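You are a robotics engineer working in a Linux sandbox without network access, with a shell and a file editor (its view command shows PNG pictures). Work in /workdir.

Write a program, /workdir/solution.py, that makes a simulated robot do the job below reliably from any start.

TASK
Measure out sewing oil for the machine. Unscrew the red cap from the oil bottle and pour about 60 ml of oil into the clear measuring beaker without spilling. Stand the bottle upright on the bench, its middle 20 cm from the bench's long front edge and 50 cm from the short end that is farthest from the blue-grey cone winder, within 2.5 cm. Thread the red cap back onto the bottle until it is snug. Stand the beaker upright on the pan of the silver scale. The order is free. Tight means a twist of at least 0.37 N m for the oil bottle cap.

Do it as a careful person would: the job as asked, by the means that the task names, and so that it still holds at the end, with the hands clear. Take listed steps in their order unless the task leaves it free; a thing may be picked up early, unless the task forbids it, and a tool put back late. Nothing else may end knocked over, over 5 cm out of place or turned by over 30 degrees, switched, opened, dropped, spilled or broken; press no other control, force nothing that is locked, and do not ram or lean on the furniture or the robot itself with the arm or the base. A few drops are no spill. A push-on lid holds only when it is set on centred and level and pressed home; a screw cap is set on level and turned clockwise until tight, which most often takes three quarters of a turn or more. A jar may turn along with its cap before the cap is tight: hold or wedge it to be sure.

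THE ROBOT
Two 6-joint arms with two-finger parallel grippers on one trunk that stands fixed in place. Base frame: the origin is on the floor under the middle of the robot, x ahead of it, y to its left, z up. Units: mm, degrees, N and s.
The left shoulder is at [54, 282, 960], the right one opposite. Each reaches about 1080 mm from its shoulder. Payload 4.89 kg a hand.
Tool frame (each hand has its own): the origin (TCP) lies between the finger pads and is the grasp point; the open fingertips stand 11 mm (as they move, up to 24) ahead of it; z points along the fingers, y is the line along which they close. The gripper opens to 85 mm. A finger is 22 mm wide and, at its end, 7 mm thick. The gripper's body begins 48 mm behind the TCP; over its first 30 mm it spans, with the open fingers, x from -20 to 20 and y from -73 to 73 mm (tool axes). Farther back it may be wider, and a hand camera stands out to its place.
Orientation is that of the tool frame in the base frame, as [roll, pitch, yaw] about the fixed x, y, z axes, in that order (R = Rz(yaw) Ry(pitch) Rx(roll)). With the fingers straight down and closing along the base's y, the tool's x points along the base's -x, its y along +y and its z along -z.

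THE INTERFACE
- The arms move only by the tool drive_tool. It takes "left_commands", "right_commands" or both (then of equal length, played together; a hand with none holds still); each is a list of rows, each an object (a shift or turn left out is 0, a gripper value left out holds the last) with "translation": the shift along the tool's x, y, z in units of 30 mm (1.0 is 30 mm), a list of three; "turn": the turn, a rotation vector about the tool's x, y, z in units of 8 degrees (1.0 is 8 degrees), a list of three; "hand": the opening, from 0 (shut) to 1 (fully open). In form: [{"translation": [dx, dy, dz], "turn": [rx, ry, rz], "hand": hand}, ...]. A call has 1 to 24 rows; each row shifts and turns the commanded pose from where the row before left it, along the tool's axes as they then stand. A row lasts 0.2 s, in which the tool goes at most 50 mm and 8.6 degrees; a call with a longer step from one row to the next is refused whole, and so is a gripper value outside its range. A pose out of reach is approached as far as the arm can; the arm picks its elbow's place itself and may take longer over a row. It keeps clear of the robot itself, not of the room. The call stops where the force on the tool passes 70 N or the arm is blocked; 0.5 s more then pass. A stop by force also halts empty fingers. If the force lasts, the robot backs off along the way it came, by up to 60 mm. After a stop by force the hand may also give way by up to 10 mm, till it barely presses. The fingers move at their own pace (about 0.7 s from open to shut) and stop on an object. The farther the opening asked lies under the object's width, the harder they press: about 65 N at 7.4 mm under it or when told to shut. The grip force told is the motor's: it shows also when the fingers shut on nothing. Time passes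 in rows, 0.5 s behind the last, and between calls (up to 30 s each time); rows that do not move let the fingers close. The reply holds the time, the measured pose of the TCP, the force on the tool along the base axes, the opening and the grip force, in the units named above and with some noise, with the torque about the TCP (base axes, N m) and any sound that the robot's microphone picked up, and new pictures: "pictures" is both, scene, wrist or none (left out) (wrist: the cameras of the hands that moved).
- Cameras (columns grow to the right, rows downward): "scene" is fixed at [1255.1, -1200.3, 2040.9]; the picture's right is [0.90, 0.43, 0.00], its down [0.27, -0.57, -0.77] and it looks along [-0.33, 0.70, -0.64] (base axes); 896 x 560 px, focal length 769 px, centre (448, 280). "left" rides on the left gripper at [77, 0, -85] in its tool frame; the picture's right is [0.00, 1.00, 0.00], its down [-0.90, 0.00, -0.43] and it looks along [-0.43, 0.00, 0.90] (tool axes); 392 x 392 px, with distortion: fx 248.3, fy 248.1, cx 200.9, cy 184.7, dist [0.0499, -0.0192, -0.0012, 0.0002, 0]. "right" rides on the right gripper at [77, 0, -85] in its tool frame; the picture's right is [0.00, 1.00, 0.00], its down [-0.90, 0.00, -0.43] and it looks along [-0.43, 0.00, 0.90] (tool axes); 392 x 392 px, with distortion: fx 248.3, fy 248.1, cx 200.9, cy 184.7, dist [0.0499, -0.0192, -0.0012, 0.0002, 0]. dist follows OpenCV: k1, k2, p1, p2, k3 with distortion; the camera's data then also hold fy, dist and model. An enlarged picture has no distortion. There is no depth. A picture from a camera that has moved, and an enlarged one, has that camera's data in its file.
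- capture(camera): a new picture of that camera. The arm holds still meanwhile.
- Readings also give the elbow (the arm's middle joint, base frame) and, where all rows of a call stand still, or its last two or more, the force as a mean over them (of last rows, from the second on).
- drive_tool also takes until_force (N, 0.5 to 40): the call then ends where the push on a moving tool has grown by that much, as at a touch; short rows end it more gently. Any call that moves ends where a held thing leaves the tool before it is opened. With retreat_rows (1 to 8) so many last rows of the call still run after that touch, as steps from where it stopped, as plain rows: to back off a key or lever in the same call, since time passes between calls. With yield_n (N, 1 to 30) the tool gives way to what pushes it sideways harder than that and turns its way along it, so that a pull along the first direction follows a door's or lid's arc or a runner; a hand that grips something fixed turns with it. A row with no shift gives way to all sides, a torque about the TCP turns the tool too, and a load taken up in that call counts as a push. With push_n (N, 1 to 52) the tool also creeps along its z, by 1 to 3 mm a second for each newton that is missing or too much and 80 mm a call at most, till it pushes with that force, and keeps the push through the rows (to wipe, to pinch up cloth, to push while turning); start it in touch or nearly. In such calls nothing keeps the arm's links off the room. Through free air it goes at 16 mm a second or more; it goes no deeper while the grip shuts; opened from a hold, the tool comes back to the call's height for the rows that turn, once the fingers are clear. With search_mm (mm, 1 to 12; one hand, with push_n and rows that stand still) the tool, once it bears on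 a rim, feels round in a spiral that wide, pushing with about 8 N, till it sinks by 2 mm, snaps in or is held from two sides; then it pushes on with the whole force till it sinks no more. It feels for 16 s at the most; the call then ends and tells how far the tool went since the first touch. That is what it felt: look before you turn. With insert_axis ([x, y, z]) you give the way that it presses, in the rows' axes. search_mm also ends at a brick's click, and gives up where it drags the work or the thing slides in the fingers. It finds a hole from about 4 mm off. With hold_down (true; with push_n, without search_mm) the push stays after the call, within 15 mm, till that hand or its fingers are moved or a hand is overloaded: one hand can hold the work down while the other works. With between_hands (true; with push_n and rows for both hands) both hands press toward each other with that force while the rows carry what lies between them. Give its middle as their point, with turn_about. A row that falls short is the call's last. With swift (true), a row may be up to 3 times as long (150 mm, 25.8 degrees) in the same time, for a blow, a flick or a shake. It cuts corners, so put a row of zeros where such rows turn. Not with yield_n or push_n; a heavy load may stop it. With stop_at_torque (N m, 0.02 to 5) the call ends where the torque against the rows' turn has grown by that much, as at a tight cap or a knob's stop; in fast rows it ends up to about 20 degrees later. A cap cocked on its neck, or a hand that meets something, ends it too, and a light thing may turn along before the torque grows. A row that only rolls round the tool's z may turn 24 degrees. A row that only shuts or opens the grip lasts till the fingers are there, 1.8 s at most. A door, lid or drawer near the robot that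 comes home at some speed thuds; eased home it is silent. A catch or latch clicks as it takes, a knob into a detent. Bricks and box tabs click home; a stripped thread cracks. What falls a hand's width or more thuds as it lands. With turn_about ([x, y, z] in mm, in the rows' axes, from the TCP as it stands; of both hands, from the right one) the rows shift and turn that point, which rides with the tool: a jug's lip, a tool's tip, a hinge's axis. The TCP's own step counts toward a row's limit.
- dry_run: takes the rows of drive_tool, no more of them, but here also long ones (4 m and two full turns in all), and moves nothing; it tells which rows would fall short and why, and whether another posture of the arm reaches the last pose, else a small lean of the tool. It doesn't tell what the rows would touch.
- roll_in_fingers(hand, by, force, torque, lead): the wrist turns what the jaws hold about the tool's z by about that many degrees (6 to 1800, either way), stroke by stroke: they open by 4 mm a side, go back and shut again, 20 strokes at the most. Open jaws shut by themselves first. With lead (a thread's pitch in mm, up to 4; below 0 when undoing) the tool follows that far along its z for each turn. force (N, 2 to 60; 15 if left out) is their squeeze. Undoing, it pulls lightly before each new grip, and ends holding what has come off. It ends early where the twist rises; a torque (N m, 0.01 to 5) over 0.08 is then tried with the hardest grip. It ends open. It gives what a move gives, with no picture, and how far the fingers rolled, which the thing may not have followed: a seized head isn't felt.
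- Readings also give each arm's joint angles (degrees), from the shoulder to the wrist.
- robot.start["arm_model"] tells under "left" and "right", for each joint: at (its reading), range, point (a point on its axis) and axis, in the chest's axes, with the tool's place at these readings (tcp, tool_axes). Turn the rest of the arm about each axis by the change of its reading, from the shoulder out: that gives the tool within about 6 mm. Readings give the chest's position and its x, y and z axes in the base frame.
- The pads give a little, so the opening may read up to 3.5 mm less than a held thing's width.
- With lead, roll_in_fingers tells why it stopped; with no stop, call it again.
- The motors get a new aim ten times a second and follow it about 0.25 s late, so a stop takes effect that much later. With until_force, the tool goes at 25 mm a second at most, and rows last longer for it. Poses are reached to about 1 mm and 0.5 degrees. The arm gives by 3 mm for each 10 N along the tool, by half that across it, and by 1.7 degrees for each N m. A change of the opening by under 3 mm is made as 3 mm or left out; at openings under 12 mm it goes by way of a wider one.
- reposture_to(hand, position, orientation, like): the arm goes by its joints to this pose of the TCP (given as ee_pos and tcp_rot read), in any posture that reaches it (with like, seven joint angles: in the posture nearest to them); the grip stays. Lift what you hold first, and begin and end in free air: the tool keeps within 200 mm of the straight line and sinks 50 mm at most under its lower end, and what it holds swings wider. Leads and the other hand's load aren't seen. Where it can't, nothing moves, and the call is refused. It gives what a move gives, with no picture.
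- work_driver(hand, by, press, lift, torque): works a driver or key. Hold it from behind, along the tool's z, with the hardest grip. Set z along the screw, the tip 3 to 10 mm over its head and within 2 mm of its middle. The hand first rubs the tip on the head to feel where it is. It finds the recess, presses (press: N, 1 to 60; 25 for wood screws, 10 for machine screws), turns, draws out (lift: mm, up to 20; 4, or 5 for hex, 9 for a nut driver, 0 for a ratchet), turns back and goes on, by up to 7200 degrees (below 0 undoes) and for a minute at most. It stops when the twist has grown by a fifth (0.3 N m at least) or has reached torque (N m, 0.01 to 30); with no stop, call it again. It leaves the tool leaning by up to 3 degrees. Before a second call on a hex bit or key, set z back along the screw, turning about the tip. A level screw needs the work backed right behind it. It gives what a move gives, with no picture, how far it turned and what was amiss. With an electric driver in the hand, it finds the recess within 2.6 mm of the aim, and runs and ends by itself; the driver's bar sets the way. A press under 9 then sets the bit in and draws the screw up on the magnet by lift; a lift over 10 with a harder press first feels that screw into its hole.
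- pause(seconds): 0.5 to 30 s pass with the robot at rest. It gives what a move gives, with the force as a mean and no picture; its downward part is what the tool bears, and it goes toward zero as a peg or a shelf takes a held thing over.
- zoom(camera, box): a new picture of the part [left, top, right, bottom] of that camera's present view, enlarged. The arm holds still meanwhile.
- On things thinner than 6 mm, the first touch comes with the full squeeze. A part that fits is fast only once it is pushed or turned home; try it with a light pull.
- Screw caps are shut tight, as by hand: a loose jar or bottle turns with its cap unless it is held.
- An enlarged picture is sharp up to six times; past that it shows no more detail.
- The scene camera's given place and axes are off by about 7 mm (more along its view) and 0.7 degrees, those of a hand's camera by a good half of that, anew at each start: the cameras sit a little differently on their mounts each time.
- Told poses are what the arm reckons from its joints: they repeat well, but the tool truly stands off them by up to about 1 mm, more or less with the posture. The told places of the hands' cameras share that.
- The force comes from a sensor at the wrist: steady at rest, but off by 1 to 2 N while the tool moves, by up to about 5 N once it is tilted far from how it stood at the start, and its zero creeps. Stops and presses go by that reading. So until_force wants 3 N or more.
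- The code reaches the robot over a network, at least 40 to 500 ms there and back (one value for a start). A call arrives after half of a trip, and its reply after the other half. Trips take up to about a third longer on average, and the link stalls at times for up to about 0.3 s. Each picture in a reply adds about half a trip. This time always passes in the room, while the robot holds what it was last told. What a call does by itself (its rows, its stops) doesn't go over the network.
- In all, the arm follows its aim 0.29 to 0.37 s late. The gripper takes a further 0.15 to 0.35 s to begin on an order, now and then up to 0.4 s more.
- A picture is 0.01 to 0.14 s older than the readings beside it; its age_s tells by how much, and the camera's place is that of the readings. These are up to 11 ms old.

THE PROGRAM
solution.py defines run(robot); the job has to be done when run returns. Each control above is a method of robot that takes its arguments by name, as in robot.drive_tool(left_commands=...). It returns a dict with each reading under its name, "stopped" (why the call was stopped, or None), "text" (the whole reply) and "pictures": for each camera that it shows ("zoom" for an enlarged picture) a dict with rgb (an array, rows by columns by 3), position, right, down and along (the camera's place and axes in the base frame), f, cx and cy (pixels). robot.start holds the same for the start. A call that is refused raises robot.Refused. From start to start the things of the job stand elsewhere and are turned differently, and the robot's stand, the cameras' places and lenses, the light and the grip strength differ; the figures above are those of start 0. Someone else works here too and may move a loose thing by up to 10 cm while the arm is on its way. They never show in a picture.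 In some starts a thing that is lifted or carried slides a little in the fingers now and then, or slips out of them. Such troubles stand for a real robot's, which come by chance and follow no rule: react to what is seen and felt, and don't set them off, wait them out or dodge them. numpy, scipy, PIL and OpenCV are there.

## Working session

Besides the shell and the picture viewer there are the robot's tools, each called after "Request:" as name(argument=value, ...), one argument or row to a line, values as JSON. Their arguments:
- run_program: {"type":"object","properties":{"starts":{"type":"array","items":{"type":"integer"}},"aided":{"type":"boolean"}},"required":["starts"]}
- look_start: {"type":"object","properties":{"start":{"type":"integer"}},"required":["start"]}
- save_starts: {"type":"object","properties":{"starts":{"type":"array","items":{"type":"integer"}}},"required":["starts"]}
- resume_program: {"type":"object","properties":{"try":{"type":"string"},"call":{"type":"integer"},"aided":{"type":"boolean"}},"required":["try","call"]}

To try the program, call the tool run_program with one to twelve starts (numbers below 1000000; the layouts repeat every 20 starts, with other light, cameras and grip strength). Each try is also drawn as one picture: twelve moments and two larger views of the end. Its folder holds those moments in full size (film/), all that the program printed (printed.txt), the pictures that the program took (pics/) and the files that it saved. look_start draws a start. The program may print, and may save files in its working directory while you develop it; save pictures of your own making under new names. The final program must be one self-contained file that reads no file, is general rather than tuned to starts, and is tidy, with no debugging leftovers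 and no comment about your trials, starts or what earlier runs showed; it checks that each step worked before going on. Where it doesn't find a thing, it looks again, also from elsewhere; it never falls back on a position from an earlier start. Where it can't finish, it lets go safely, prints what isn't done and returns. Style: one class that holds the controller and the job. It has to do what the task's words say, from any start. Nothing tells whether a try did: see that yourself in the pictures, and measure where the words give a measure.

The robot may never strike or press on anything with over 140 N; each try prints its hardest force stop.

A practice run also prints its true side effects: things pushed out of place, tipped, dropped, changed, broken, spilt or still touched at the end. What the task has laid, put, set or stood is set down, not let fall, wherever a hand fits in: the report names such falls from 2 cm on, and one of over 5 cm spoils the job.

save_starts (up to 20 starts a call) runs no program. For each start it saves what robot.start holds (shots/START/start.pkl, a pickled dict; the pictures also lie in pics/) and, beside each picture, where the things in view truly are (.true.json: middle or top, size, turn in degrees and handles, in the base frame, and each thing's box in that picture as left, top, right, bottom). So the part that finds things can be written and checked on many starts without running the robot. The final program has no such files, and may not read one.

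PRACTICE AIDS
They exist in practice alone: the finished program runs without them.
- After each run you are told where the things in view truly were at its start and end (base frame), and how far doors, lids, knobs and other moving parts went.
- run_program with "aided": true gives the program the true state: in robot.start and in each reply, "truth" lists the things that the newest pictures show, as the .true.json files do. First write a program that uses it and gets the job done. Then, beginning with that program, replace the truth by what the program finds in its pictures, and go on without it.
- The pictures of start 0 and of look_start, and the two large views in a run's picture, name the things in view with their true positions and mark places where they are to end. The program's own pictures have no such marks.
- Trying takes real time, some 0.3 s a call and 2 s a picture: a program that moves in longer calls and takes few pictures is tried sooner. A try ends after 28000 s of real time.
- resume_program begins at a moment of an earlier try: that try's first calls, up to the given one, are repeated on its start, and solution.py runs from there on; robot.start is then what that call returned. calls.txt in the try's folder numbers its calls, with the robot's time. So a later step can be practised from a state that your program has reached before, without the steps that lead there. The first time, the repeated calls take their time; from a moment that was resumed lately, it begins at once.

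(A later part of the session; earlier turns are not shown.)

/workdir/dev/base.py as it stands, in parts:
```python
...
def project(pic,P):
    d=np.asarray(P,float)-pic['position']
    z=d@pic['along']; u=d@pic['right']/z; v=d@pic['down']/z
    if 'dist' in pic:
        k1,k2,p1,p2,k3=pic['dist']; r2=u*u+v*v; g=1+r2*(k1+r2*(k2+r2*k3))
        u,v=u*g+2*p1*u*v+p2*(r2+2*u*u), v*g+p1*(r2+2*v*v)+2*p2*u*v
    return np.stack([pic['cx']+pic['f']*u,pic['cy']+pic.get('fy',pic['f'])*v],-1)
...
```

```bash
cd /workdir && cat dev/aided.py && cat dev/tile.py && cat solution.py
```

```text
from base import *
import copy
BOT,BEA,CAP='sewing oil bottle','measuring beaker','oil bottle cap'
HAND=np.array([(0,s*47,z,13) for s in(-1,1) for z in(3,-17)]+[(0,s*55,z,21) for s in(-1,1) for z in(-42,-70)]
  +[(0,0,z,43) for z in(-95,-130,-165,-200,-240)]+[(75,0,-98,23),(50,0,-115,12),(-47,0,-98,30)],float)
def gapto(S,posts):
    if not len(posts): return 999
    P=np.array(posts,float)
    d=np.hypot(S[:,None,0]-P[:,0],S[:,None,1]-P[:,1])-P[:,2]
    return (np.hypot(np.maximum(d,0),np.maximum(S[:,None,2]-P[:,3],0))-S[:,None,3]).min()
def balls(p,R,S=HAND): return np.c_[S[:,:3]@R.T+p,S[:,3]]
def gaze(eye,tg,lift=6):
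    d=np.array(tg,float)-eye
    R=aim(np.degrees(np.arctan2(d[1],d[0])),np.degrees(np.arctan2(-d[2],np.hypot(d[0],d[1]))))@turn([0,1,0],lift)
    return np.array(eye,float)-R@[77,0,-85],R
class Aided(Base):
    def keep(s,k,pic,h=None):
        pic=dict(pic); pic['truth']=copy.deepcopy(s.truth); pic['pose']={x:s.pose(x) for x in('left','right')}; pic['gap']={x:s.now[x+'_finger_gap'] for x in('left','right')}; pic['cam']=h
        while k in s.P: k+='+'
        s.P[k]=pic; return pic
    def cap_(s,k,c): return s.keep(k,s.capture(c),c)
    def zm(s,k,c,P,half): return s.keep(k,s.zoom(c,P,half),c)
    def at(s,n): return np.array(s.truth[n]['centre'],float)
    def log(s,tag,h,n):
        p,R=s.pose(h); t=s.truth[n]; o=s.now
        print(f"{tag:10s} t{o['time_s']:6.1f} {h[0]} gap {o[h+'_finger_gap']} F {o[h+'_gripper_force']} {n[-6:]} rel {(s.at(n)-p)@R} at {s.at(n)} tilt {t['tilt']}",[l for l in o['text'].split('\n') if 'sound' in l or 'heard' in l or 'mic' in l])
    def reach(s,h,p,R,q):
        q=s.ik(h,p,R,q)
        if q is None: return None
        rg=np.array(s.model[h]['range'])
        if ((q<rg[:,0]+5)|(q>rg[:,1]-5))[[0,1,3,4,5,6]].any() or q[3]<15 or abs(np.sin(np.radians(q[5])))<0.3: return None
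        return q
    def plan_beaker(s,K,S,posts):
        best=None
        for pitch in(60,50):
            for dh in range(-90,91,10):
                R=aim(head(K)+dh,pitch)
                q=s.reach('right',K,R,[head(K)-10,40,0,80,150,90,0])
                if q is None: continue
                arm=np.c_[s.fk('right',q)[2][4:6],[60,60]]
                c=min(gapto(np.vstack([balls(K,R),arm])-np.r_[R[:,2]*d,0],posts) for d in(0,40,80,120))
                sc=min(c,45)-0.15*abs(dh)-(pitch!=60)*2
                if best is None or sc>best[0]: best=(sc,c,dh,pitch,R)
        print('plan',best[:4]); return best[3],head(K)+best[2]
    def route(s,p0,h0,p1,h1,pitch,posts):
        best=None
        load=np.array([[0,0,-35,33],[0,0,5,36]],float)
        for via in [(p0+p1)/2]+[p0+[r*np.cos(a),r*np.sin(a),0] for r in(60,120,180) for a in np.radians(np.arange(0,360,30))]:
            for hv in(h0,(h0+h1)/2):
                c=999
                for (a,ha),(b,hb) in(((p0,h0),(via,hv)),((via,hv),(p1,h1))):
                    for t in np.linspace(.1,1,10):
                        p=a+(b-a)*t; c=min(c,gapto(np.vstack([balls(p,aim(ha+(hb-ha)*t,pitch)),load+np.r_[p,0]]),posts))
                sc=min(c,30)-0.03*(np.linalg.norm(via-p0)+np.linalg.norm(p1-via))
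                if (best is None or sc>best[0]) and s.reach('right',via,aim(hv,pitch),s.now['right_joint angles']) is not None: best=(sc,c,via,hv)
        print('route',best); return [(best[2],aim(best[3],pitch)),(p1,aim(h1,pitch))]
    def roll_to(s,h,j,step=20,rise=0,**k):
        d=s.now[h+'_joint angles'][6]-j
        if h=='right': d=-d
        n=int(np.ceil(abs(d)/step))
        return s.drive(h,[dict(turn=[0,0,d/n/8],translation=[0,0,rise*d/n/360/30])]*n,**k)
    def run(s):
        s.P={}
        try: s.job()
        finally: pickle.dump(s.P,open('P.pkl','wb'))
    def job(s):
        T=s.truth
        s.move('left',[600,250,1200],aim(0,90),speed=240); s.move('right',[600,-110,1200],aim(0,90),speed=240)
        s.cap_('sv_l','left'); s.cap_('sv_r','right'); s.cap_('sv_s','scene')
        S=np.array(T['bench scale pan']['top']); G=S+[-238,390,-18]
        for c in('left','right','scene'): s.zm('kz_'+c[0],c,s.at(BEA),110)
        s.zm('sc_r','right',S+[-18,0,0],170)
        s.move('left',[600,350,1080]); s.cap_('cal_l','left')
        s.move('left',[480,430,1200],aim(50,70),speed=240); s.cap_('wind','left')
        for attempt in range(4):
            s.capture('scene')
            K=s.at(BEA); K[2]=862; B=s.at(BOT); posts=[(B[0],B[1],28,961)]
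            pitch,h0=s.plan_beaker(K,S,posts); R=aim(h0,pitch)
            s.move('right',K-R[:,2]*260,R,speed=240,hand=85); s.capture('right')
            for d in(170,70,0):
                if np.linalg.norm((s.at(BEA)-K)[:2])>4: print('BEAKER MOVED before',d,K,s.at(BEA),s.now['time_s']); s.move('right',K-R[:,2]*260); break
                s.move('right',K-R[:,2]*d,R,speed=150 if d else 80); s.cap_('k%d'%d,'right')
                if d: s.zm('kz%d'%d,'right',K-[0,0,20],85)
            else:
                s.grip('right',63); s.capture('right'); s.log('gripped','right',BEA)
                s.move('right',K+[0,0,35],speed=80); s.capture('right'); s.log('lifted','right',BEA)
                B=s.at(BOT); posts=[(B[0],B[1],28,961)]
                s.drive('right',s.rows('right',s.route(K+[0,0,35],h0,S+[0,0,62+17],head(S),pitch,posts),150,35)); s.cap_('kover','right'); s.log('over','right',BEA)
                if s.now['right_finger_gap']<65: print('LOST BEAKER'); s.cap_('lost','scene'); s.move('right',s.pose('right')[0]+[0,0,200]); continue
                s.move('right',S+[0,0,62-5],speed=20,until_force=3); s.grip('right',85)
                p,R=s.pose('right'); s.move('right',p-R[:,2]*120,speed=120); s.cap_('kdone','right'); s.log('placed','right',BEA)
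                s.move('right',p-R[:,2]*280,speed=240)
                break
        B=s.at(BOT); B[2]=884; R=aim(head(B),0,180); p=B-R[:,2]*200+[0,0,200]
        s.repose('right',p,R,s.ik('right',p,R,[20,50,0,70,30,-85,0]))
        for attempt in range(4):
            s.cap_('b_hi','right')
            B=s.at(BOT); B[2]=884; R=aim(head(B),0,180)
            s.move('right',B-R[:,2]*170+[0,0,30],R,hand=85); s.cap_('b170','right')
            for d in(70,0):
                if np.linalg.norm((s.at(BOT)-B)[:2])>4: print('BOTTLE MOVED before',d,B,s.at(BOT),s.now['time_s']); s.move('right',B-R[:,2]*200+[0,0,150]); break
                s.move('right',B-R[:,2]*d,R,speed=120 if d else 70); s.cap_('b%d'%d,'right')
            else: break
        s.grip('right',0); s.cap_('bheld','right'); s.log('gripped','right',BOT)
        s.move('right',B+[0,0,15],speed=60); s.move('right',G+[0,0,99],aim(head(G),0,180),speed=120); s.capture('right'); s.log('over','right',BOT)
        s.move('right',G+[0,0,81],speed=20,until_force=4); s.cap_('bdown','right'); s.log('down','right',BOT)
        home=s.pose('right'); C=s.at(CAP)
        s.move('left',C+[0,0,90],aim(-20,90),hand=50); s.cap_('c_a','left'); s.zm('cz_a','left',C,40)
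        s.roll_to('left',-165); s.cap_('c_b','left'); s.zm('cz_b','left',C,40)
        s.move('left',C+[0,0,18],speed=60); s.grip('left',0)
        s.roll_to('left',-150,step=4); print('break',s.now['left_torque'],s.now['right_torque'],s.now['right_gripper_force'],s.now['left_gripper_force']); y0=T[BOT]['yaw']
        s.roll_to('left',-120,step=6,rise=3); print('after',s.now['left_torque'])
        s.roll_to('left',165,step=15,rise=3); s.capture('right'); print('end',s.now['left_torque'],s.now['left_force'],'bottle turned',T[BOT]['yaw']-y0)
        p,R=s.pose('left'); r=s.move('left',p+[0,0,20],speed=20,until_force=6); s.cap_('c_off','left'); s.cap_('n_off','right'); s.log('capoff','left',CAP)
        if r['stopped']: print('NOT OFF'); return
        s.move('left',p+[0,0,90]); s.roll_to('left',-30); s.capture('left'); s.log('capup','left',CAP)
        K=s.at(BEA); K[2]=818; D=S+[-104,15,0]
        s.move('left',*gaze(S+[-178,260,262],(D+K)/2+[0,0,20])); s.cap_('v','left'); s.log('view','left',CAP)
        s.zm('vk','left',K+[0,0,42],85); s.zm('vd','left',D,45)
        R0=aim(25,0,180); side=R0[:,1]
        def at(tilt,off,h):
            R=R0@turn([0,0,1],-tilt); lip=K+side*off+[0,0,85+h]
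            return lip-R@[74,-12,0],R
        s.move('right',home[0]+[0,0,20],speed=60); s.capture('right'); s.log('lift','right',BOT)
        way=[(K+[-150,30,101],aim(18,0,180)),(K+[-110,-95,101],R0),at(0,75,92)]
        s.drive('right',s.rows('right',way,130)); s.cap_('n_0','right'); s.log('beside','right',BOT)
        if s.now['right_finger_gap']<45: print('LOST BOTTLE'); return
        s.drive('right',s.rows('right',[at(15,60,80),at(30,42,60),at(45,25,42),at(55,12,32),at(70,10,24)],80,20)); s.cap_('n_70','right'); s.log('70','right',BOT)
        # tilt from the known fill is not available here: sweep slowly and keep the display pictures
        for t in range(73,92,3):
            s.move('right',*at(t,10,np.interp(t,[55,75,90],[32,20,18])),spin=8); s.note(s.robot.pause(seconds=1.0)); s.zm('d%d'%t,'left',D,45)
        s.cap_('n_91','right'); s.log('91','right',BOT)
        s.drive('right',s.rows('right',[at(70,10,24),at(55,12,32),at(45,25,42),at(30,42,60),at(15,60,80),at(0,75,92)],80,25))
        s.zm('dend','left',D,45); s.zm('kend','left',K+[0,0,42],85); s.log('poured','left',CAP)
        s.move('left',G+[-60,150,330],aim(-40,90))
        s.drive('right',s.rows('right',way[1::-1]+[(home[0]+[0,0,15],home[1])],130))
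        s.move('right',home[0]+[0,0,-5],speed=20,until_force=4); s.cap_('n_home','right'); s.log('home','right',BOT)
        s.move('left',C+[0,0,60],aim(-40,90)); s.roll_to('left',150); s.cap_('c_on','left'); s.log('capback','left',CAP)
        if s.now['left_finger_gap']<25: print('LOST CAP'); return
        s.zm('c_onz','left',s.pose('left')[0]-[0,0,45],45)
        s.move('left',s.pose('left')[0]-[0,0,22],speed=60); s.cap_('c_lo','left'); s.zm('r_loz','right',C+[0,0,8],30); s.log('low','left',CAP)
        s.roll_to('left',100); s.zm('r_loz2','right',C+[0,0,8],30)
        s.move('left',C+[0,0,8],speed=10,until_force=3); s.zm('r_touch','right',C+[0,0,8],30); print('touch',s.at(CAP)-C)
        if s.at(CAP)[2]-C[2]>8:
            s.drive('left',[dict(translation=[0,0,0])]*3,push_n=8,search_mm=4); s.zm('r_search','right',C+[0,0,8],30); print('search',s.at(CAP)-C)
        for i in range(3):
            s.grip('left',42); s.capture('right'); s.move('left',s.at(CAP)+[0,0,18],aim(np.degrees(np.arctan2(*-s.pose('left')[1][1::-1,0])),90),speed=40); s.roll_to('left',160); s.grip('left',0)
            r=s.roll_to('left',-140,step=14,push_n=6,stop_at_torque=0.15); print('seated',s.now['left_joint angles'][6],s.now['left_torque'],s.pose('left')[0]-C)
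            if r['stopped']: break
        tq=[]
        for i in range(12):
            s.drive('left',[dict(turn=[0,0,0.25])]); tq.append(s.now['left_torque'][2])
            if tq[-1]>0.55: break
        print('tighten',tq)
        s.grip('left',50); s.move('left',s.pose('left')[0]+[0,0,100]); s.cap_('bfinal','right'); s.log('final','right',CAP)
        s.grip('right',85); p,R=s.pose('right'); s.move('right',p-R[:,2]*120,speed=100); s.cap_('bfree','right')
import sys,pickle,numpy as np,cv2,glob
ims=[]; P=None
for k in sys.argv[1:]:
    if k[0]=='@': run=k[1:]; P=pickle.load(open(glob.glob(f'/workdir/runs/{run}*')[0]+'/P.pkl','rb')); continue
    im=P[k]['rgb'][:,:,::-1].copy()
    if im.shape[1]>im.shape[0]: im=im[:,168:728]
    im=cv2.resize(im,(392,392)); cv2.putText(im,run[-7:]+' '+k,(5,20),0,.6,(0,0,255),2); ims.append(im)
n=min(4,len(ims))
while len(ims)%n: ims.append(ims[0]*0)
cv2.imwrite('/workdir/dev/v.png',np.vstack([np.hstack(ims[i:i+n]) for i in range(0,len(ims),n)]))
import sys; sys.path.insert(0,'/workdir/dev')
from aided import *
def run(robot):
    sys.stdout=open('log.txt','w',buffering=1)
    Aided(robot).run()
```

```bash
cd /workdir/dev && python tile.py @013_start3 sv_l sv_r kz_l kz_r kz_s sc_r cal_l wind k170 kz170 k70 kz70 k0 kover kdone b_hi && cat /workdir/start0/pics/000_scene.json; cat /workdir/shots/3/pics/*scene*.true.json | head -c 3000
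```

```text
{"position": [1255.1, -1200.3, 2040.9], "right": [0.9039, 0.4278, 0.0], "down": [0.2721, -0.5748, -0.7718], "along": [-0.3302, 0.6976, -0.6359], "f": 769.3, "cx": 448.0, "cy": 280.0, "age_s": 0.119}{"time_s": 0.0, "things": [{"name": "sewing oil bottle", "centre": [803.0, 59.0, 879.0], "size": [56.0, 56.0, 158.0], "yaw": 8.0, "tilt": 0, "foot_top_z": [800.0, 958.0], "box": [337, 393, 392, 506]}, {"name": "measuring beaker", "centre": [706.0, -13.0, 843.0], "size": [70.0, 68.0, 85.0], "yaw": 132.0, "tilt": 0, "foot_top_z": [800.0, 885.0], "box": [394, 361, 451, 446]}, {"name": "work bench top", "top": [720.0, 450.0, 800.0], "size": [1440.0, 420.0], "yaw": -90.0}, {"name": "bench scale pan", "top": [928.0, -190.0, 818.0], "size": [146.0, 140.0], "yaw": -90.0}, {"name": "oil bottle cap", "centre": [803.0, 59.0, 953.0], "size": [30.0, 30.0, 16.0], "yaw": 8.0, "tilt": 0, "foot_top_z": [945.0, 961.0], "box": [345, 372, 374, 400]}]}
```

View /workdir/dev/v.png

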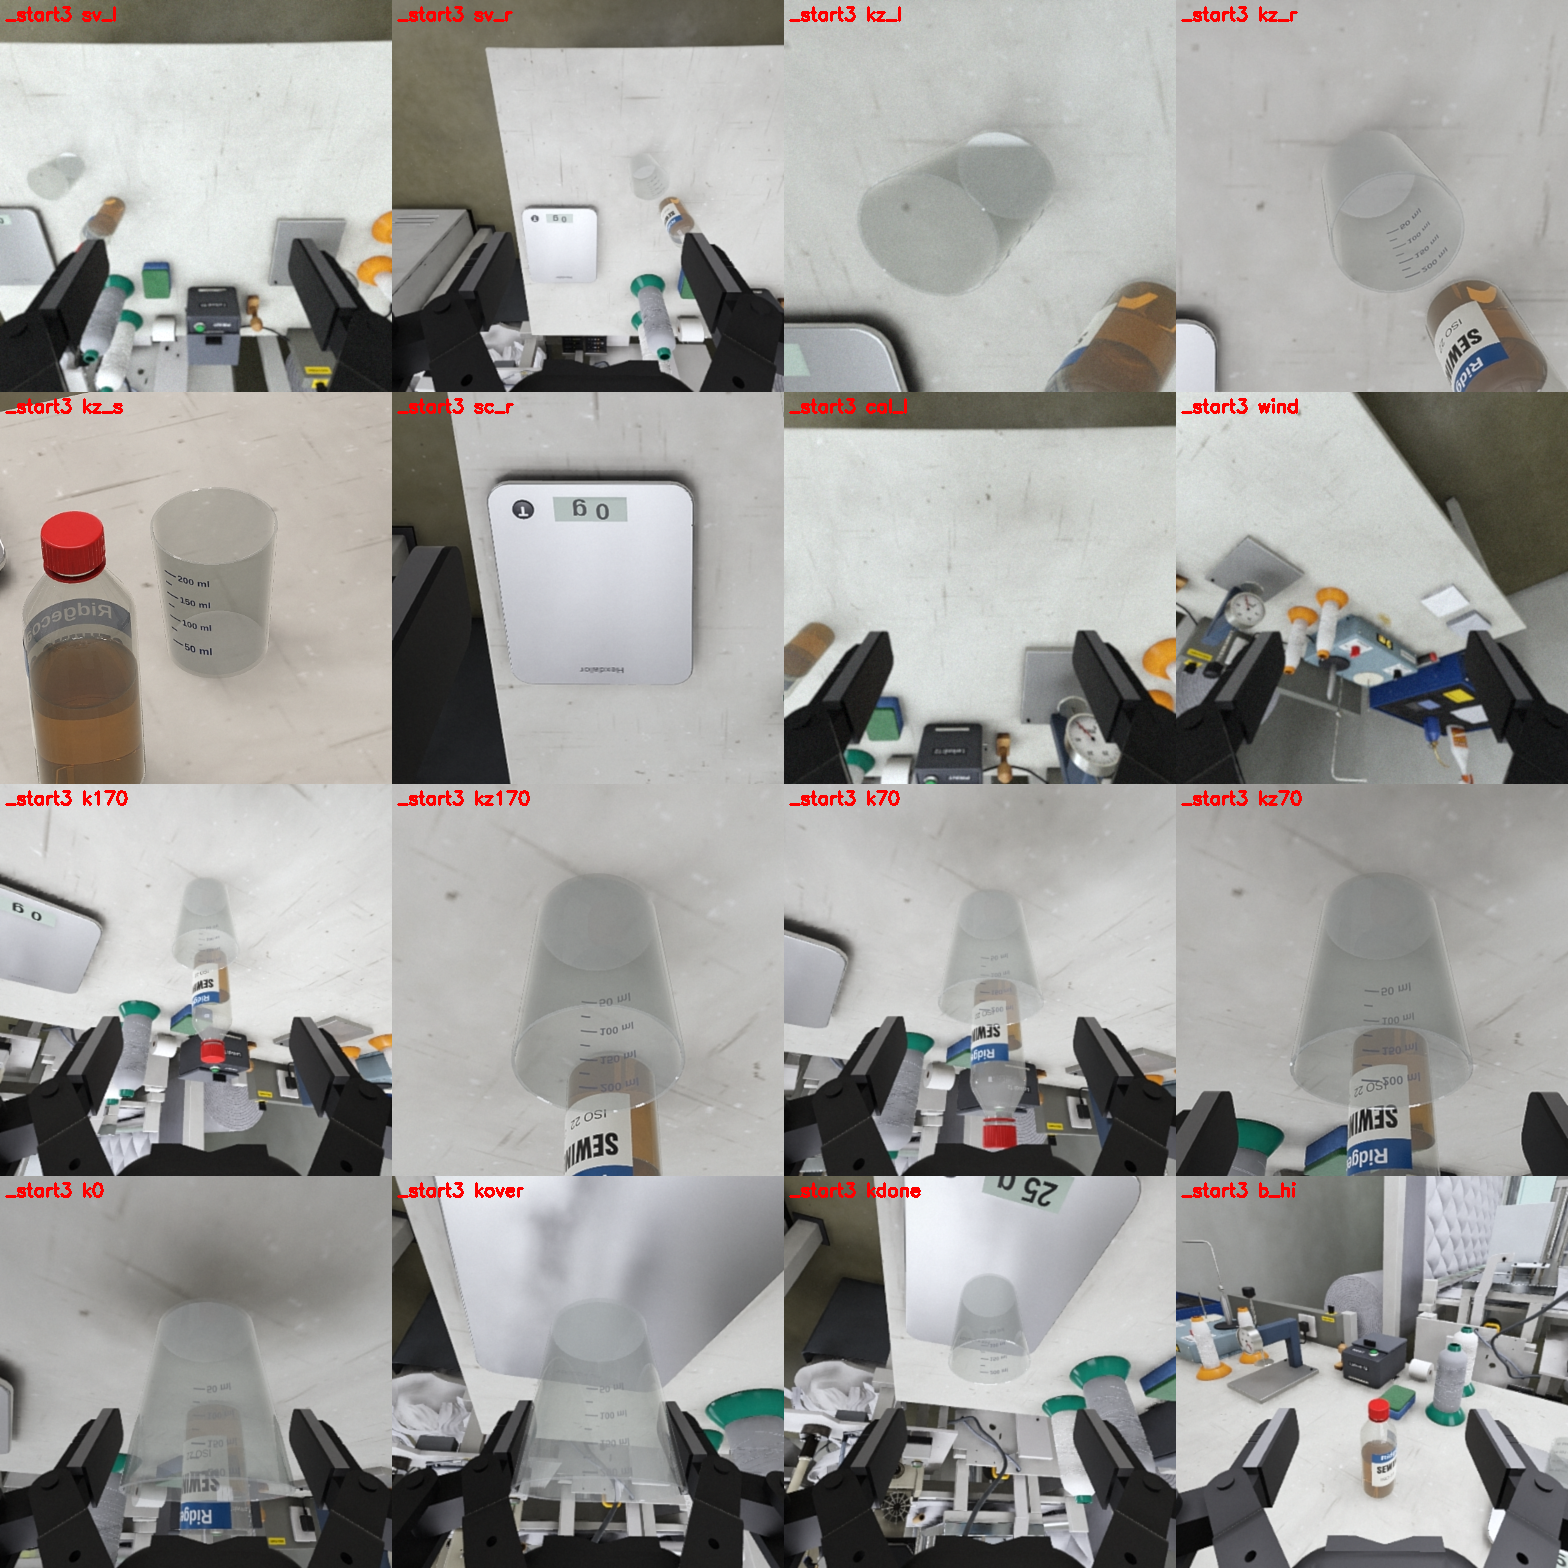

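View /workdir/start0/pics/000_scene.png

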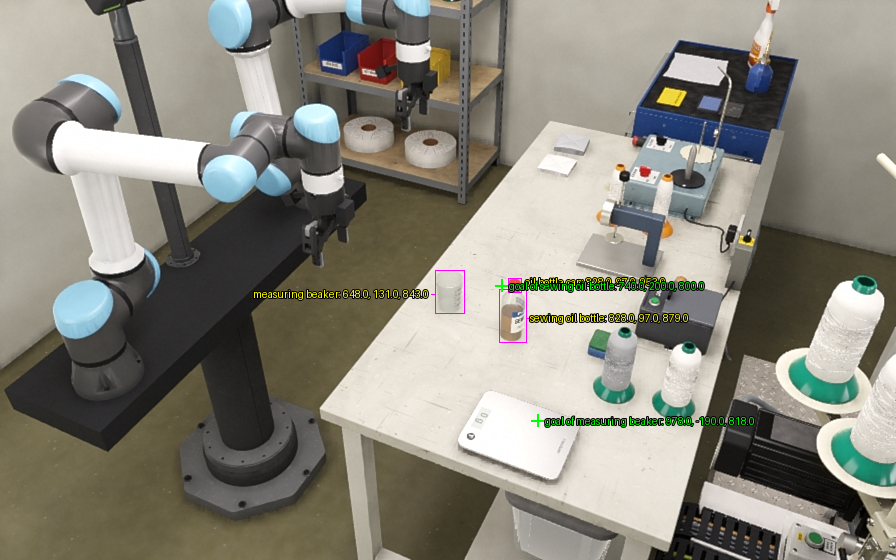

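```bash
cd /workdir/dev && cat > data.py <<'E'
import pickle,glob,numpy as np,cv2
from base import *
RUNS={int(p.split('start')[1].split('/')[0]):p for p in sorted(glob.glob('/workdir/runs/01[013]_start*/P.pkl'))}
_c={}
def P(n):
    if n not in _c: _c[n]=pickle.load(open(RUNS[n],'rb'))
    return _c[n]
BOT,BEA,CAP='sewing oil bottle','measuring beaker','oil bottle cap'
def tru(pic,n): t=pic['truth'][n]; return np.array(t.get('centre',t.get('top')),float)
def tile(ims,n=4,size=392,name='v.png'):
    o=[]
    for im in ims:
        if im.ndim==2: im=np.dstack([im]*3)
        o.append(cv2.resize(np.clip(im,0,255).astype(np.uint8),(size,size) if np.isscalar(size) else size,interpolation=cv2.INTER_AREA)[:,:,::-1])
    while len(o)%n: o.append(o[0]*0)
    cv2.imwrite('/workdir/dev/'+name,np.vstack([np.hstack(o[i:i+n]) for i in range(0,len(o),n)]))
def lab(im,t):
    im=np.ascontiguousarray(im).copy(); cv2.putText(im,str(t),(5,22),0,.7,(255,0,0),2); return im
E
python -c "
from data import *
tile([lab(P(n)[k]['rgb'],f'{n}{k}') for n in sorted(RUNS)[:12] for k in('sv_r','sv_l')],6,300)
print(P(3)['sv_r'].keys())"
```

```text
dict_keys(['position', 'right', 'down', 'along', 'f', 'cx', 'cy', 'fy', 'dist', 'model', 'age_s', 'rgb', 'truth', 'pose', 'gap', 'cam'])
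```

View /workdir/dev/v.png

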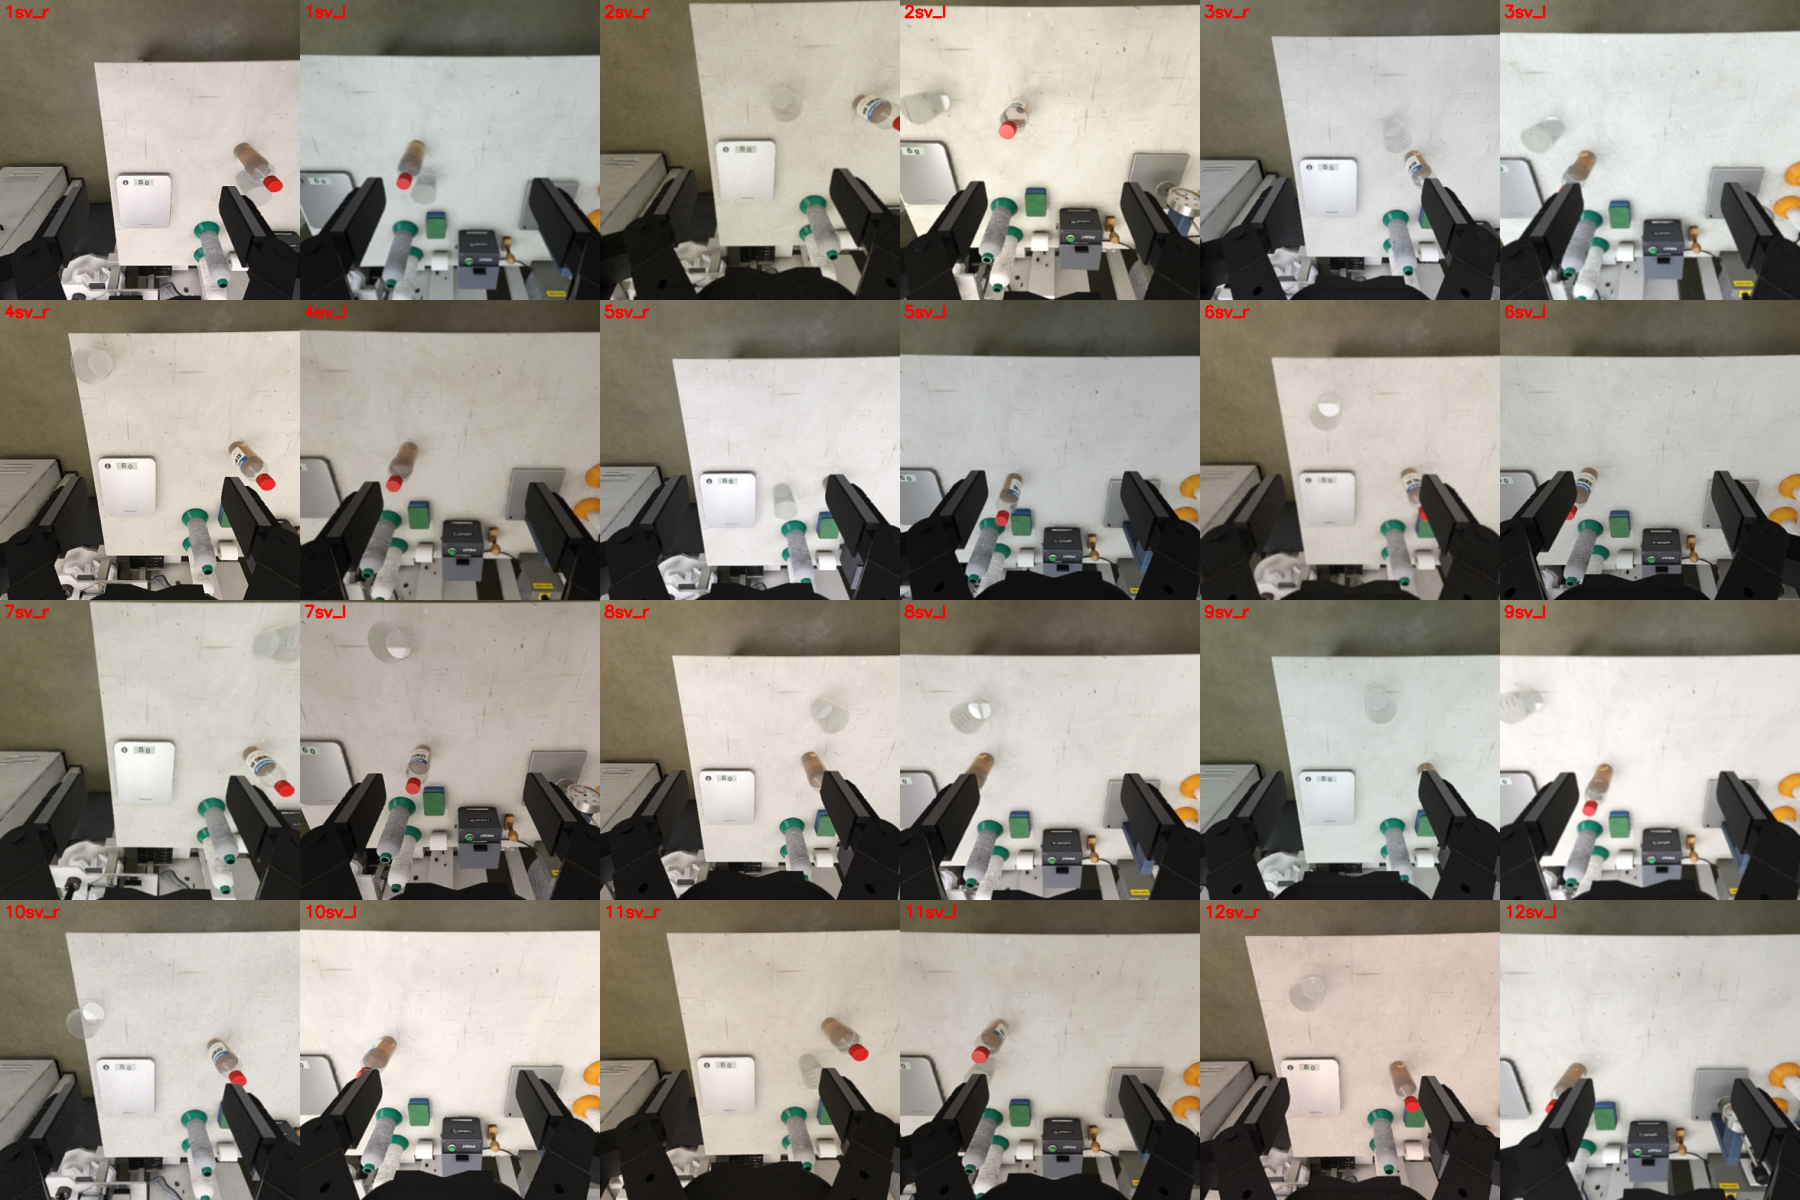

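```bash
cd /workdir/dev && python -c "
from data import *
ims=[]
for n in (3,8,9,13):
    p=P(n)['cal_l']; t,R=p['pose']['left']; print(n,p['f'],p['cx'],p['cy'],p['gap'],(p['position']-t)@R,p['along']@R)
    for s,(x0,x1) in((-1,(0,140)),(1,(260,392))):
        x1=x0+132
        im=cv2.resize(p['rgb'][210:342,x0:x1],None,fx=4,fy=4,interpolation=cv2.INTER_CUBIC)
        im=(255*(im/255.)**.6).astype(np.uint8)
        pts=np.array([(x,s*y,z) for x in(-11,11) for y in(42.5,49.5) for z in(11,-26)])
        for u,v in project(p,pts@R.T+t): cv2.circle(im,(int((u-x0)*4),int((v-210)*4)),3,(255,0,0),-1)
        ims.append(im)
tile(ims,4,450)"
```

```text
3 248.3 200.9 184.7 {'left': 85.0, 'right': 85.0} [ 76.1  -0.4 -82.8] [-0.4  0.   0.9]
8 248.3 200.9 184.7 {'left': 85.2, 'right': 85.2} [ 75.9   0.8 -82.6] [-0.4  0.   0.9]
9 248.3 200.9 184.7 {'left': 85.1, 'right': 85.1} [ 77.9  -0.2 -82.4] [-0.4  0.   0.9]
13 248.3 200.9 184.7 {'left': 85.2, 'right': 85.2} [ 76.3  -0.6 -82.5] [-0.4  0.   0.9]
```

View /workdir/dev/v.png

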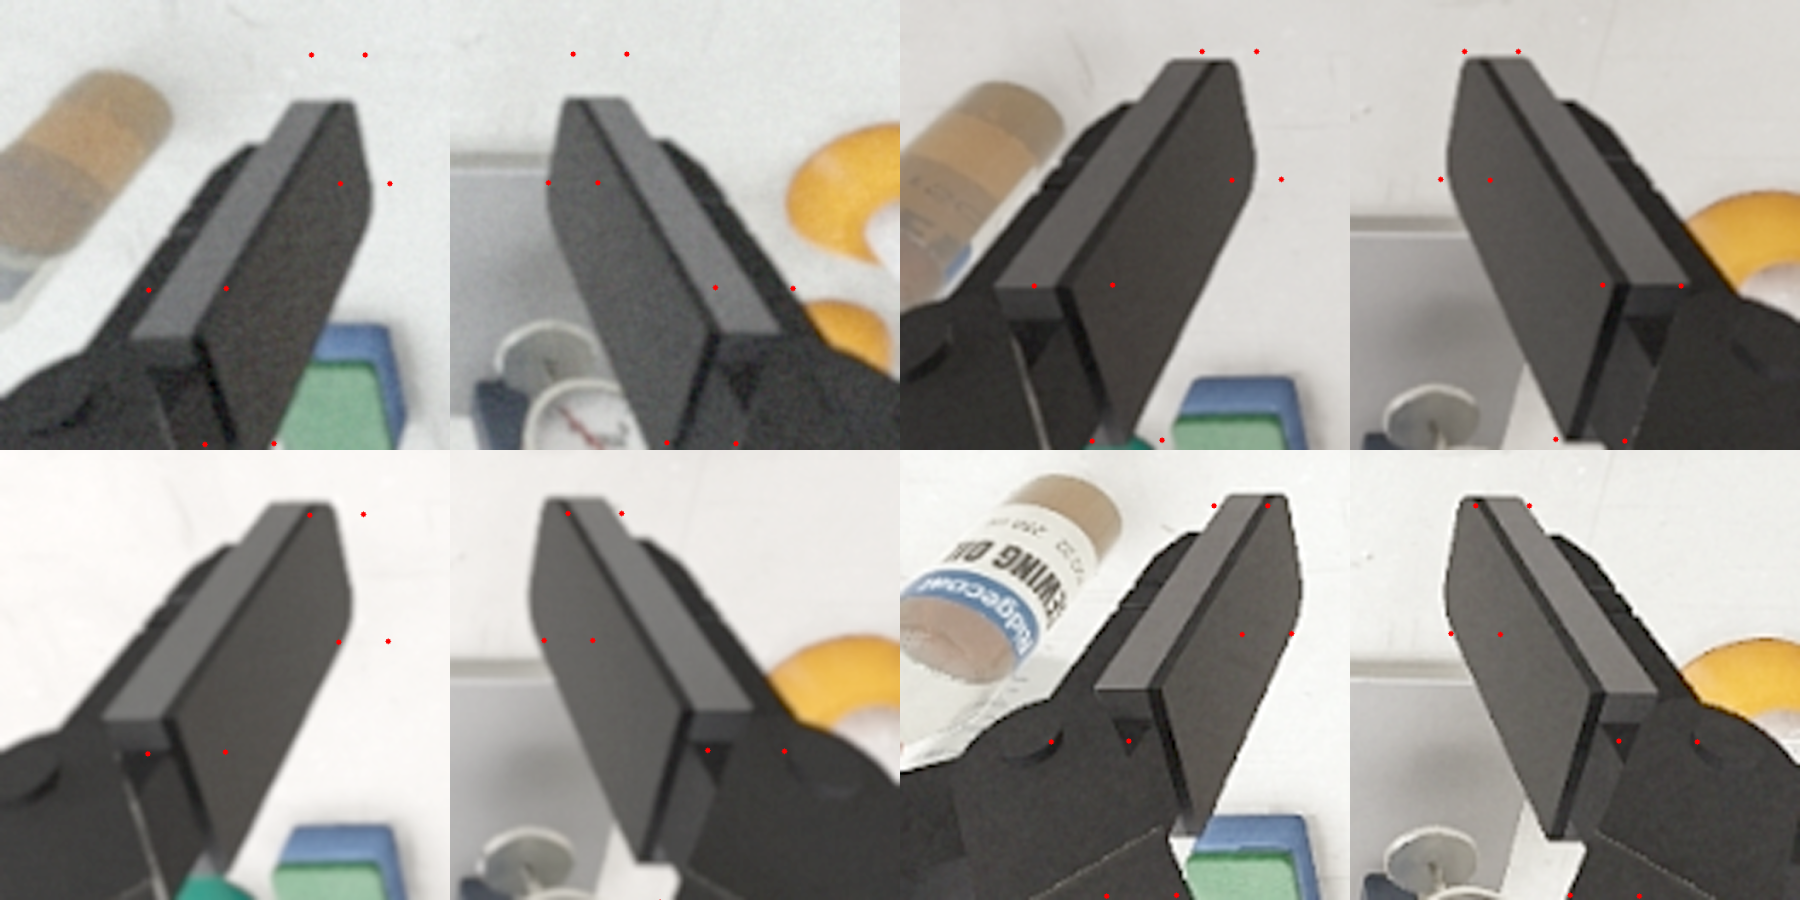

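```bash
cd /workdir/dev && cat > see.py <<'E'
import numpy as np, cv2, itertools
from scipy import ndimage
from base import project, unit, turn
def sample(image, uv):
    return ndimage.map_coordinates(image, [uv[..., 1]-.5, uv[..., 0]-.5], order=1, cval=np.nan)
def steps(pic, image, line, width):
    """brightness on the left minus on the right of the projected polyline (..., n, 3)"""
    uv = project(pic, line)
    mid, d = (uv[..., 1:, :]+uv[..., :-1, :])/2, np.diff(uv, axis=-2)
    n = width*d[..., ::-1]*[1, -1]/(np.linalg.norm(d, axis=-1, keepdims=True)+1e-9)
    return np.nan_to_num(sample(image, mid+n)-sample(image, mid-n))
def grid(*axes):
    return np.array(list(itertools.product(*axes)), float)
def climb(score, x, step, rounds=5, free=None):
    x=np.array(x,float); step=np.array(step,float)
    g=grid(*[(-1,-.5,0,.5,1) if s else (0,) for s in step])
    for i in range(rounds):
        for j in range(6):
            c=x+g*step; s=score(c); k=s.argmax(); x=c[k]
            if np.abs(g[k]).max()<1: break
        step=step/2
    return x,s[k]
def blur(im,s): return cv2.GaussianBlur(im.astype(np.float32),(0,0),s)
TIP=11.0; RC=4.0
def finger_lines(gap=85,TIP=TIP,RC=RC,W=11,TH=7):
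    h=gap/2; k=RC*(1-.75); k2=RC*(1-.66)
    L=[[(W-k,h+TH,TIP-k2-7),(W-k,h+TH,TIP-k2-2)]]
    L=[[(W,h+TH,TIP-10),(W,h+TH,TIP-4)],[(W-k,h+TH-1,TIP-k2),(W-k,h+1,TIP-k2)],[(W-RC,h,TIP),(RC-W,h,TIP)],[(-W,h,TIP-RC),(-W,h,TIP-26)]]
    a=np.array([np.linspace(*l,9) for l in L])
    return np.concatenate([a,(a*[1,-1,1])[:,::-1]])
def calibrate(pics,hand,lines=None):
    lines=finger_lines() if lines is None else lines
    def scorer(w):
        ims=[blur(np.sqrt(p['rgb'].mean(2)),w*.6) for p in pics]
        def score(c):
            s=0
            for p,im in zip(pics,ims):
                t,R=p['pose'][hand]
                s=s+np.tanh(-steps(p,im,(lines-c[:,None,None])@R.T+t,w)/5).mean((1,2))
            return s/len(pics)
        return score
    a=np.arange(-12,12.1,1.5); g=grid(a,a,a); s=scorer(2.5)(g)
    return climb(scorer(1.0),g[s.argmax()],[1,1,1])
E
cat > e1.py <<'E'
from data import *; from see import *
import time
np.set_printoptions(precision=2)
p=P(3)['kz_r']; q=P(3)['sv_r']; print({k:v for k,v in p.items() if k in('along','cx','cy','f','position')},q['along'],q['position'])
for n in sorted(RUNS):
    o=[]
    for h,ks in(('left',('sv_l','cal_l')),('right',('sv_r','k170'))):
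        for k in ks:
            t=time.time(); x,s=calibrate([P(n)[k]],h); o.append(f'{x} {s:.2f}')
    print(n,' | '.join(o))
print(time.time()-t)
E
python e1.py
```

```text
{'position': array([ 523.3, -110. , 1283.3]), 'along': array([ 0.43,  0.  , -0.9 ]), 'f': 853.7, 'cx': 25.7, 'cy': 239.4} [ 0.43  0.   -0.9 ] [ 523.7 -109.9 1283.2]
1 [-2.06 -2.44  5.66] 0.61 | [-1.84 -2.09  5.78] 0.55 | [ 9.25 -0.12 -0.94] 0.48 | [ 7.12  0.09 -1.16] 0.30
2 [ 5.22  1.31 -0.91] 0.67 | [ 5.09  1.28 -0.75] 0.50 | [ 1.5  -8.94 -9.59] 0.43 | [-2.47 -5.59 -3.38] 0.51
3 [3.19 1.25 2.38] 0.52 | [3.31 1.31 2.56] 0.59 | [ 10.59  -4.84 -11.84] 0.42 | [ 5.69 -2.47 -5.5 ] 0.56
4 [-0.53 -0.81  5.53] 0.52 | [-0.16 -1.03  5.66] 0.57 | [ 5.94 -3.34 -7.28] 0.55 | [ 2.   -0.97 -0.91] 0.56
5 [-1.16 -1.91 -3.84] 0.66 | [-1.38 -1.56 -3.94] 0.70 | [ 2.34 -4.62 -3.12] 0.48 | [ 1.66  0.59 -6.16] 0.25
6 [-3.    5.75 -2.31] 0.65 | [-3.09  5.53 -2.38] 0.71 | [ 4.34 -2.12 -6.56] 0.38 | [-0.66  0.84 -0.03] 0.52
7 [-2.66 -0.91 -0.03] 0.66 | [-3.22 -1.28  0.75] 0.56 | [-4.19 -0.31  5.47] 0.35 | [-2.59 -1.72  3.47] 0.43
8 [-2.81  1.88  2.75] 0.60 | [-2.94  1.31  3.12] 0.71 | [ 3.19 -2.94 -8.19] 0.49 | [-0.97 -0.59 -3.28] 0.60
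9 [-3.56  3.22 -0.25] 0.60 | [-4.16  3.5  -0.06] 0.64 | [ 2.94 -2.22 -8.75] 0.46 | [-1.56  0.5  -2.22] 0.66
10 [-2.53  3.47 -2.59] 0.58 | [-2.75  3.34 -3.25] 0.69 | [ 8.5  -3.22 -3.78] 0.37 | [1.78 0.84 4.94] 0.52
11 [ 2.72  0.38 -4.78] 0.57 | [ 2.88  0.34 -4.31] 0.67 | [ 1.53 -1.97 -9.16] 0.44 | [-0.91 -0.47 -5.75] 0.48
12 [ 0.59 -5.19  0.59] 0.52 | [ 0.72 -4.72  0.34] 0.66 | [ 3.16 -0.25 -3.44] 0.51 | [ 3.34 -0.41 -3.53] 0.60
13 [ 0.69  0.06 -5.88] 0.70 | [ 0.5  -0.25 -6.06] 0.79 | [ 0.19 -4.75 -2.66] 0.49 | [-3.59 -3.41  1.78] 0.37
0.054277658462524414
```

```bash
cd /workdir/dev && cat > e2.py <<'E'
from data import *; from see import *
np.set_printoptions(precision=2)
# per-line residual offsets after the fit
L=finger_lines(); res=[]
for n in sorted(RUNS):
    p=P(n)['cal_l']; x,s=calibrate([p],'left'); t,R=p['pose']['left']
    im=blur(p['rgb'].mean(2),.5)
    uv=project(p,(L-x)@R.T+t); mid=(uv[:,1:]+uv[:,:-1])/2; d=np.diff(uv,axis=1); nn=d[...,::-1]*[1,-1]/np.linalg.norm(d,axis=-1,keepdims=True)
    o=np.arange(-4,4.01,.1)
    pr=np.array([sample(im,mid+nn*(k-.5))-sample(im,mid+nn*(k+.5)) for k in o])
    off=o[np.nan_to_num(pr).argmax(0)]
    res.append(off)
print(np.median(res,0)); print(np.std(np.median(res,2),0))
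E
python e2.py
```

```text
[[ 0.4  0.5  0.5  0.4  0.4  0.4  0.4  0.5]
 [-0.2 -0.2 -0.2 -0.2 -0.2  0.2 -0.1 -0.1]
 [-0.1  0.1 -0.1  0.1  0.1  0.2  0.1  0. ]
 [ 0.5  0.6  0.7  0.7  0.7  0.7  0.8  0.7]
 [ 0.5  0.4  0.5  0.5  0.5  0.5  0.6  0.4]
 [-0.5 -0.5 -0.4 -0.5 -0.5 -0.5 -0.5 -0.5]
 [ 0.  -0.3 -0.2 -0.3 -0.3 -0.1 -0.4 -0.3]
 [ 0.9  1.   1.   0.9  0.8  0.7  0.9  0.9]]
[0.15 0.53 0.3  0.33 0.17 0.38 0.28 0.22]
```

```bash
cd /workdir/dev && python tile.py @013_start3 c_a cz_a cz_b c_off n_off c_on c_onz c_lo r_loz r_touch bheld n_0 @013_start9 c_lo r_loz r_touch n_home
```

```text
(no output)
```

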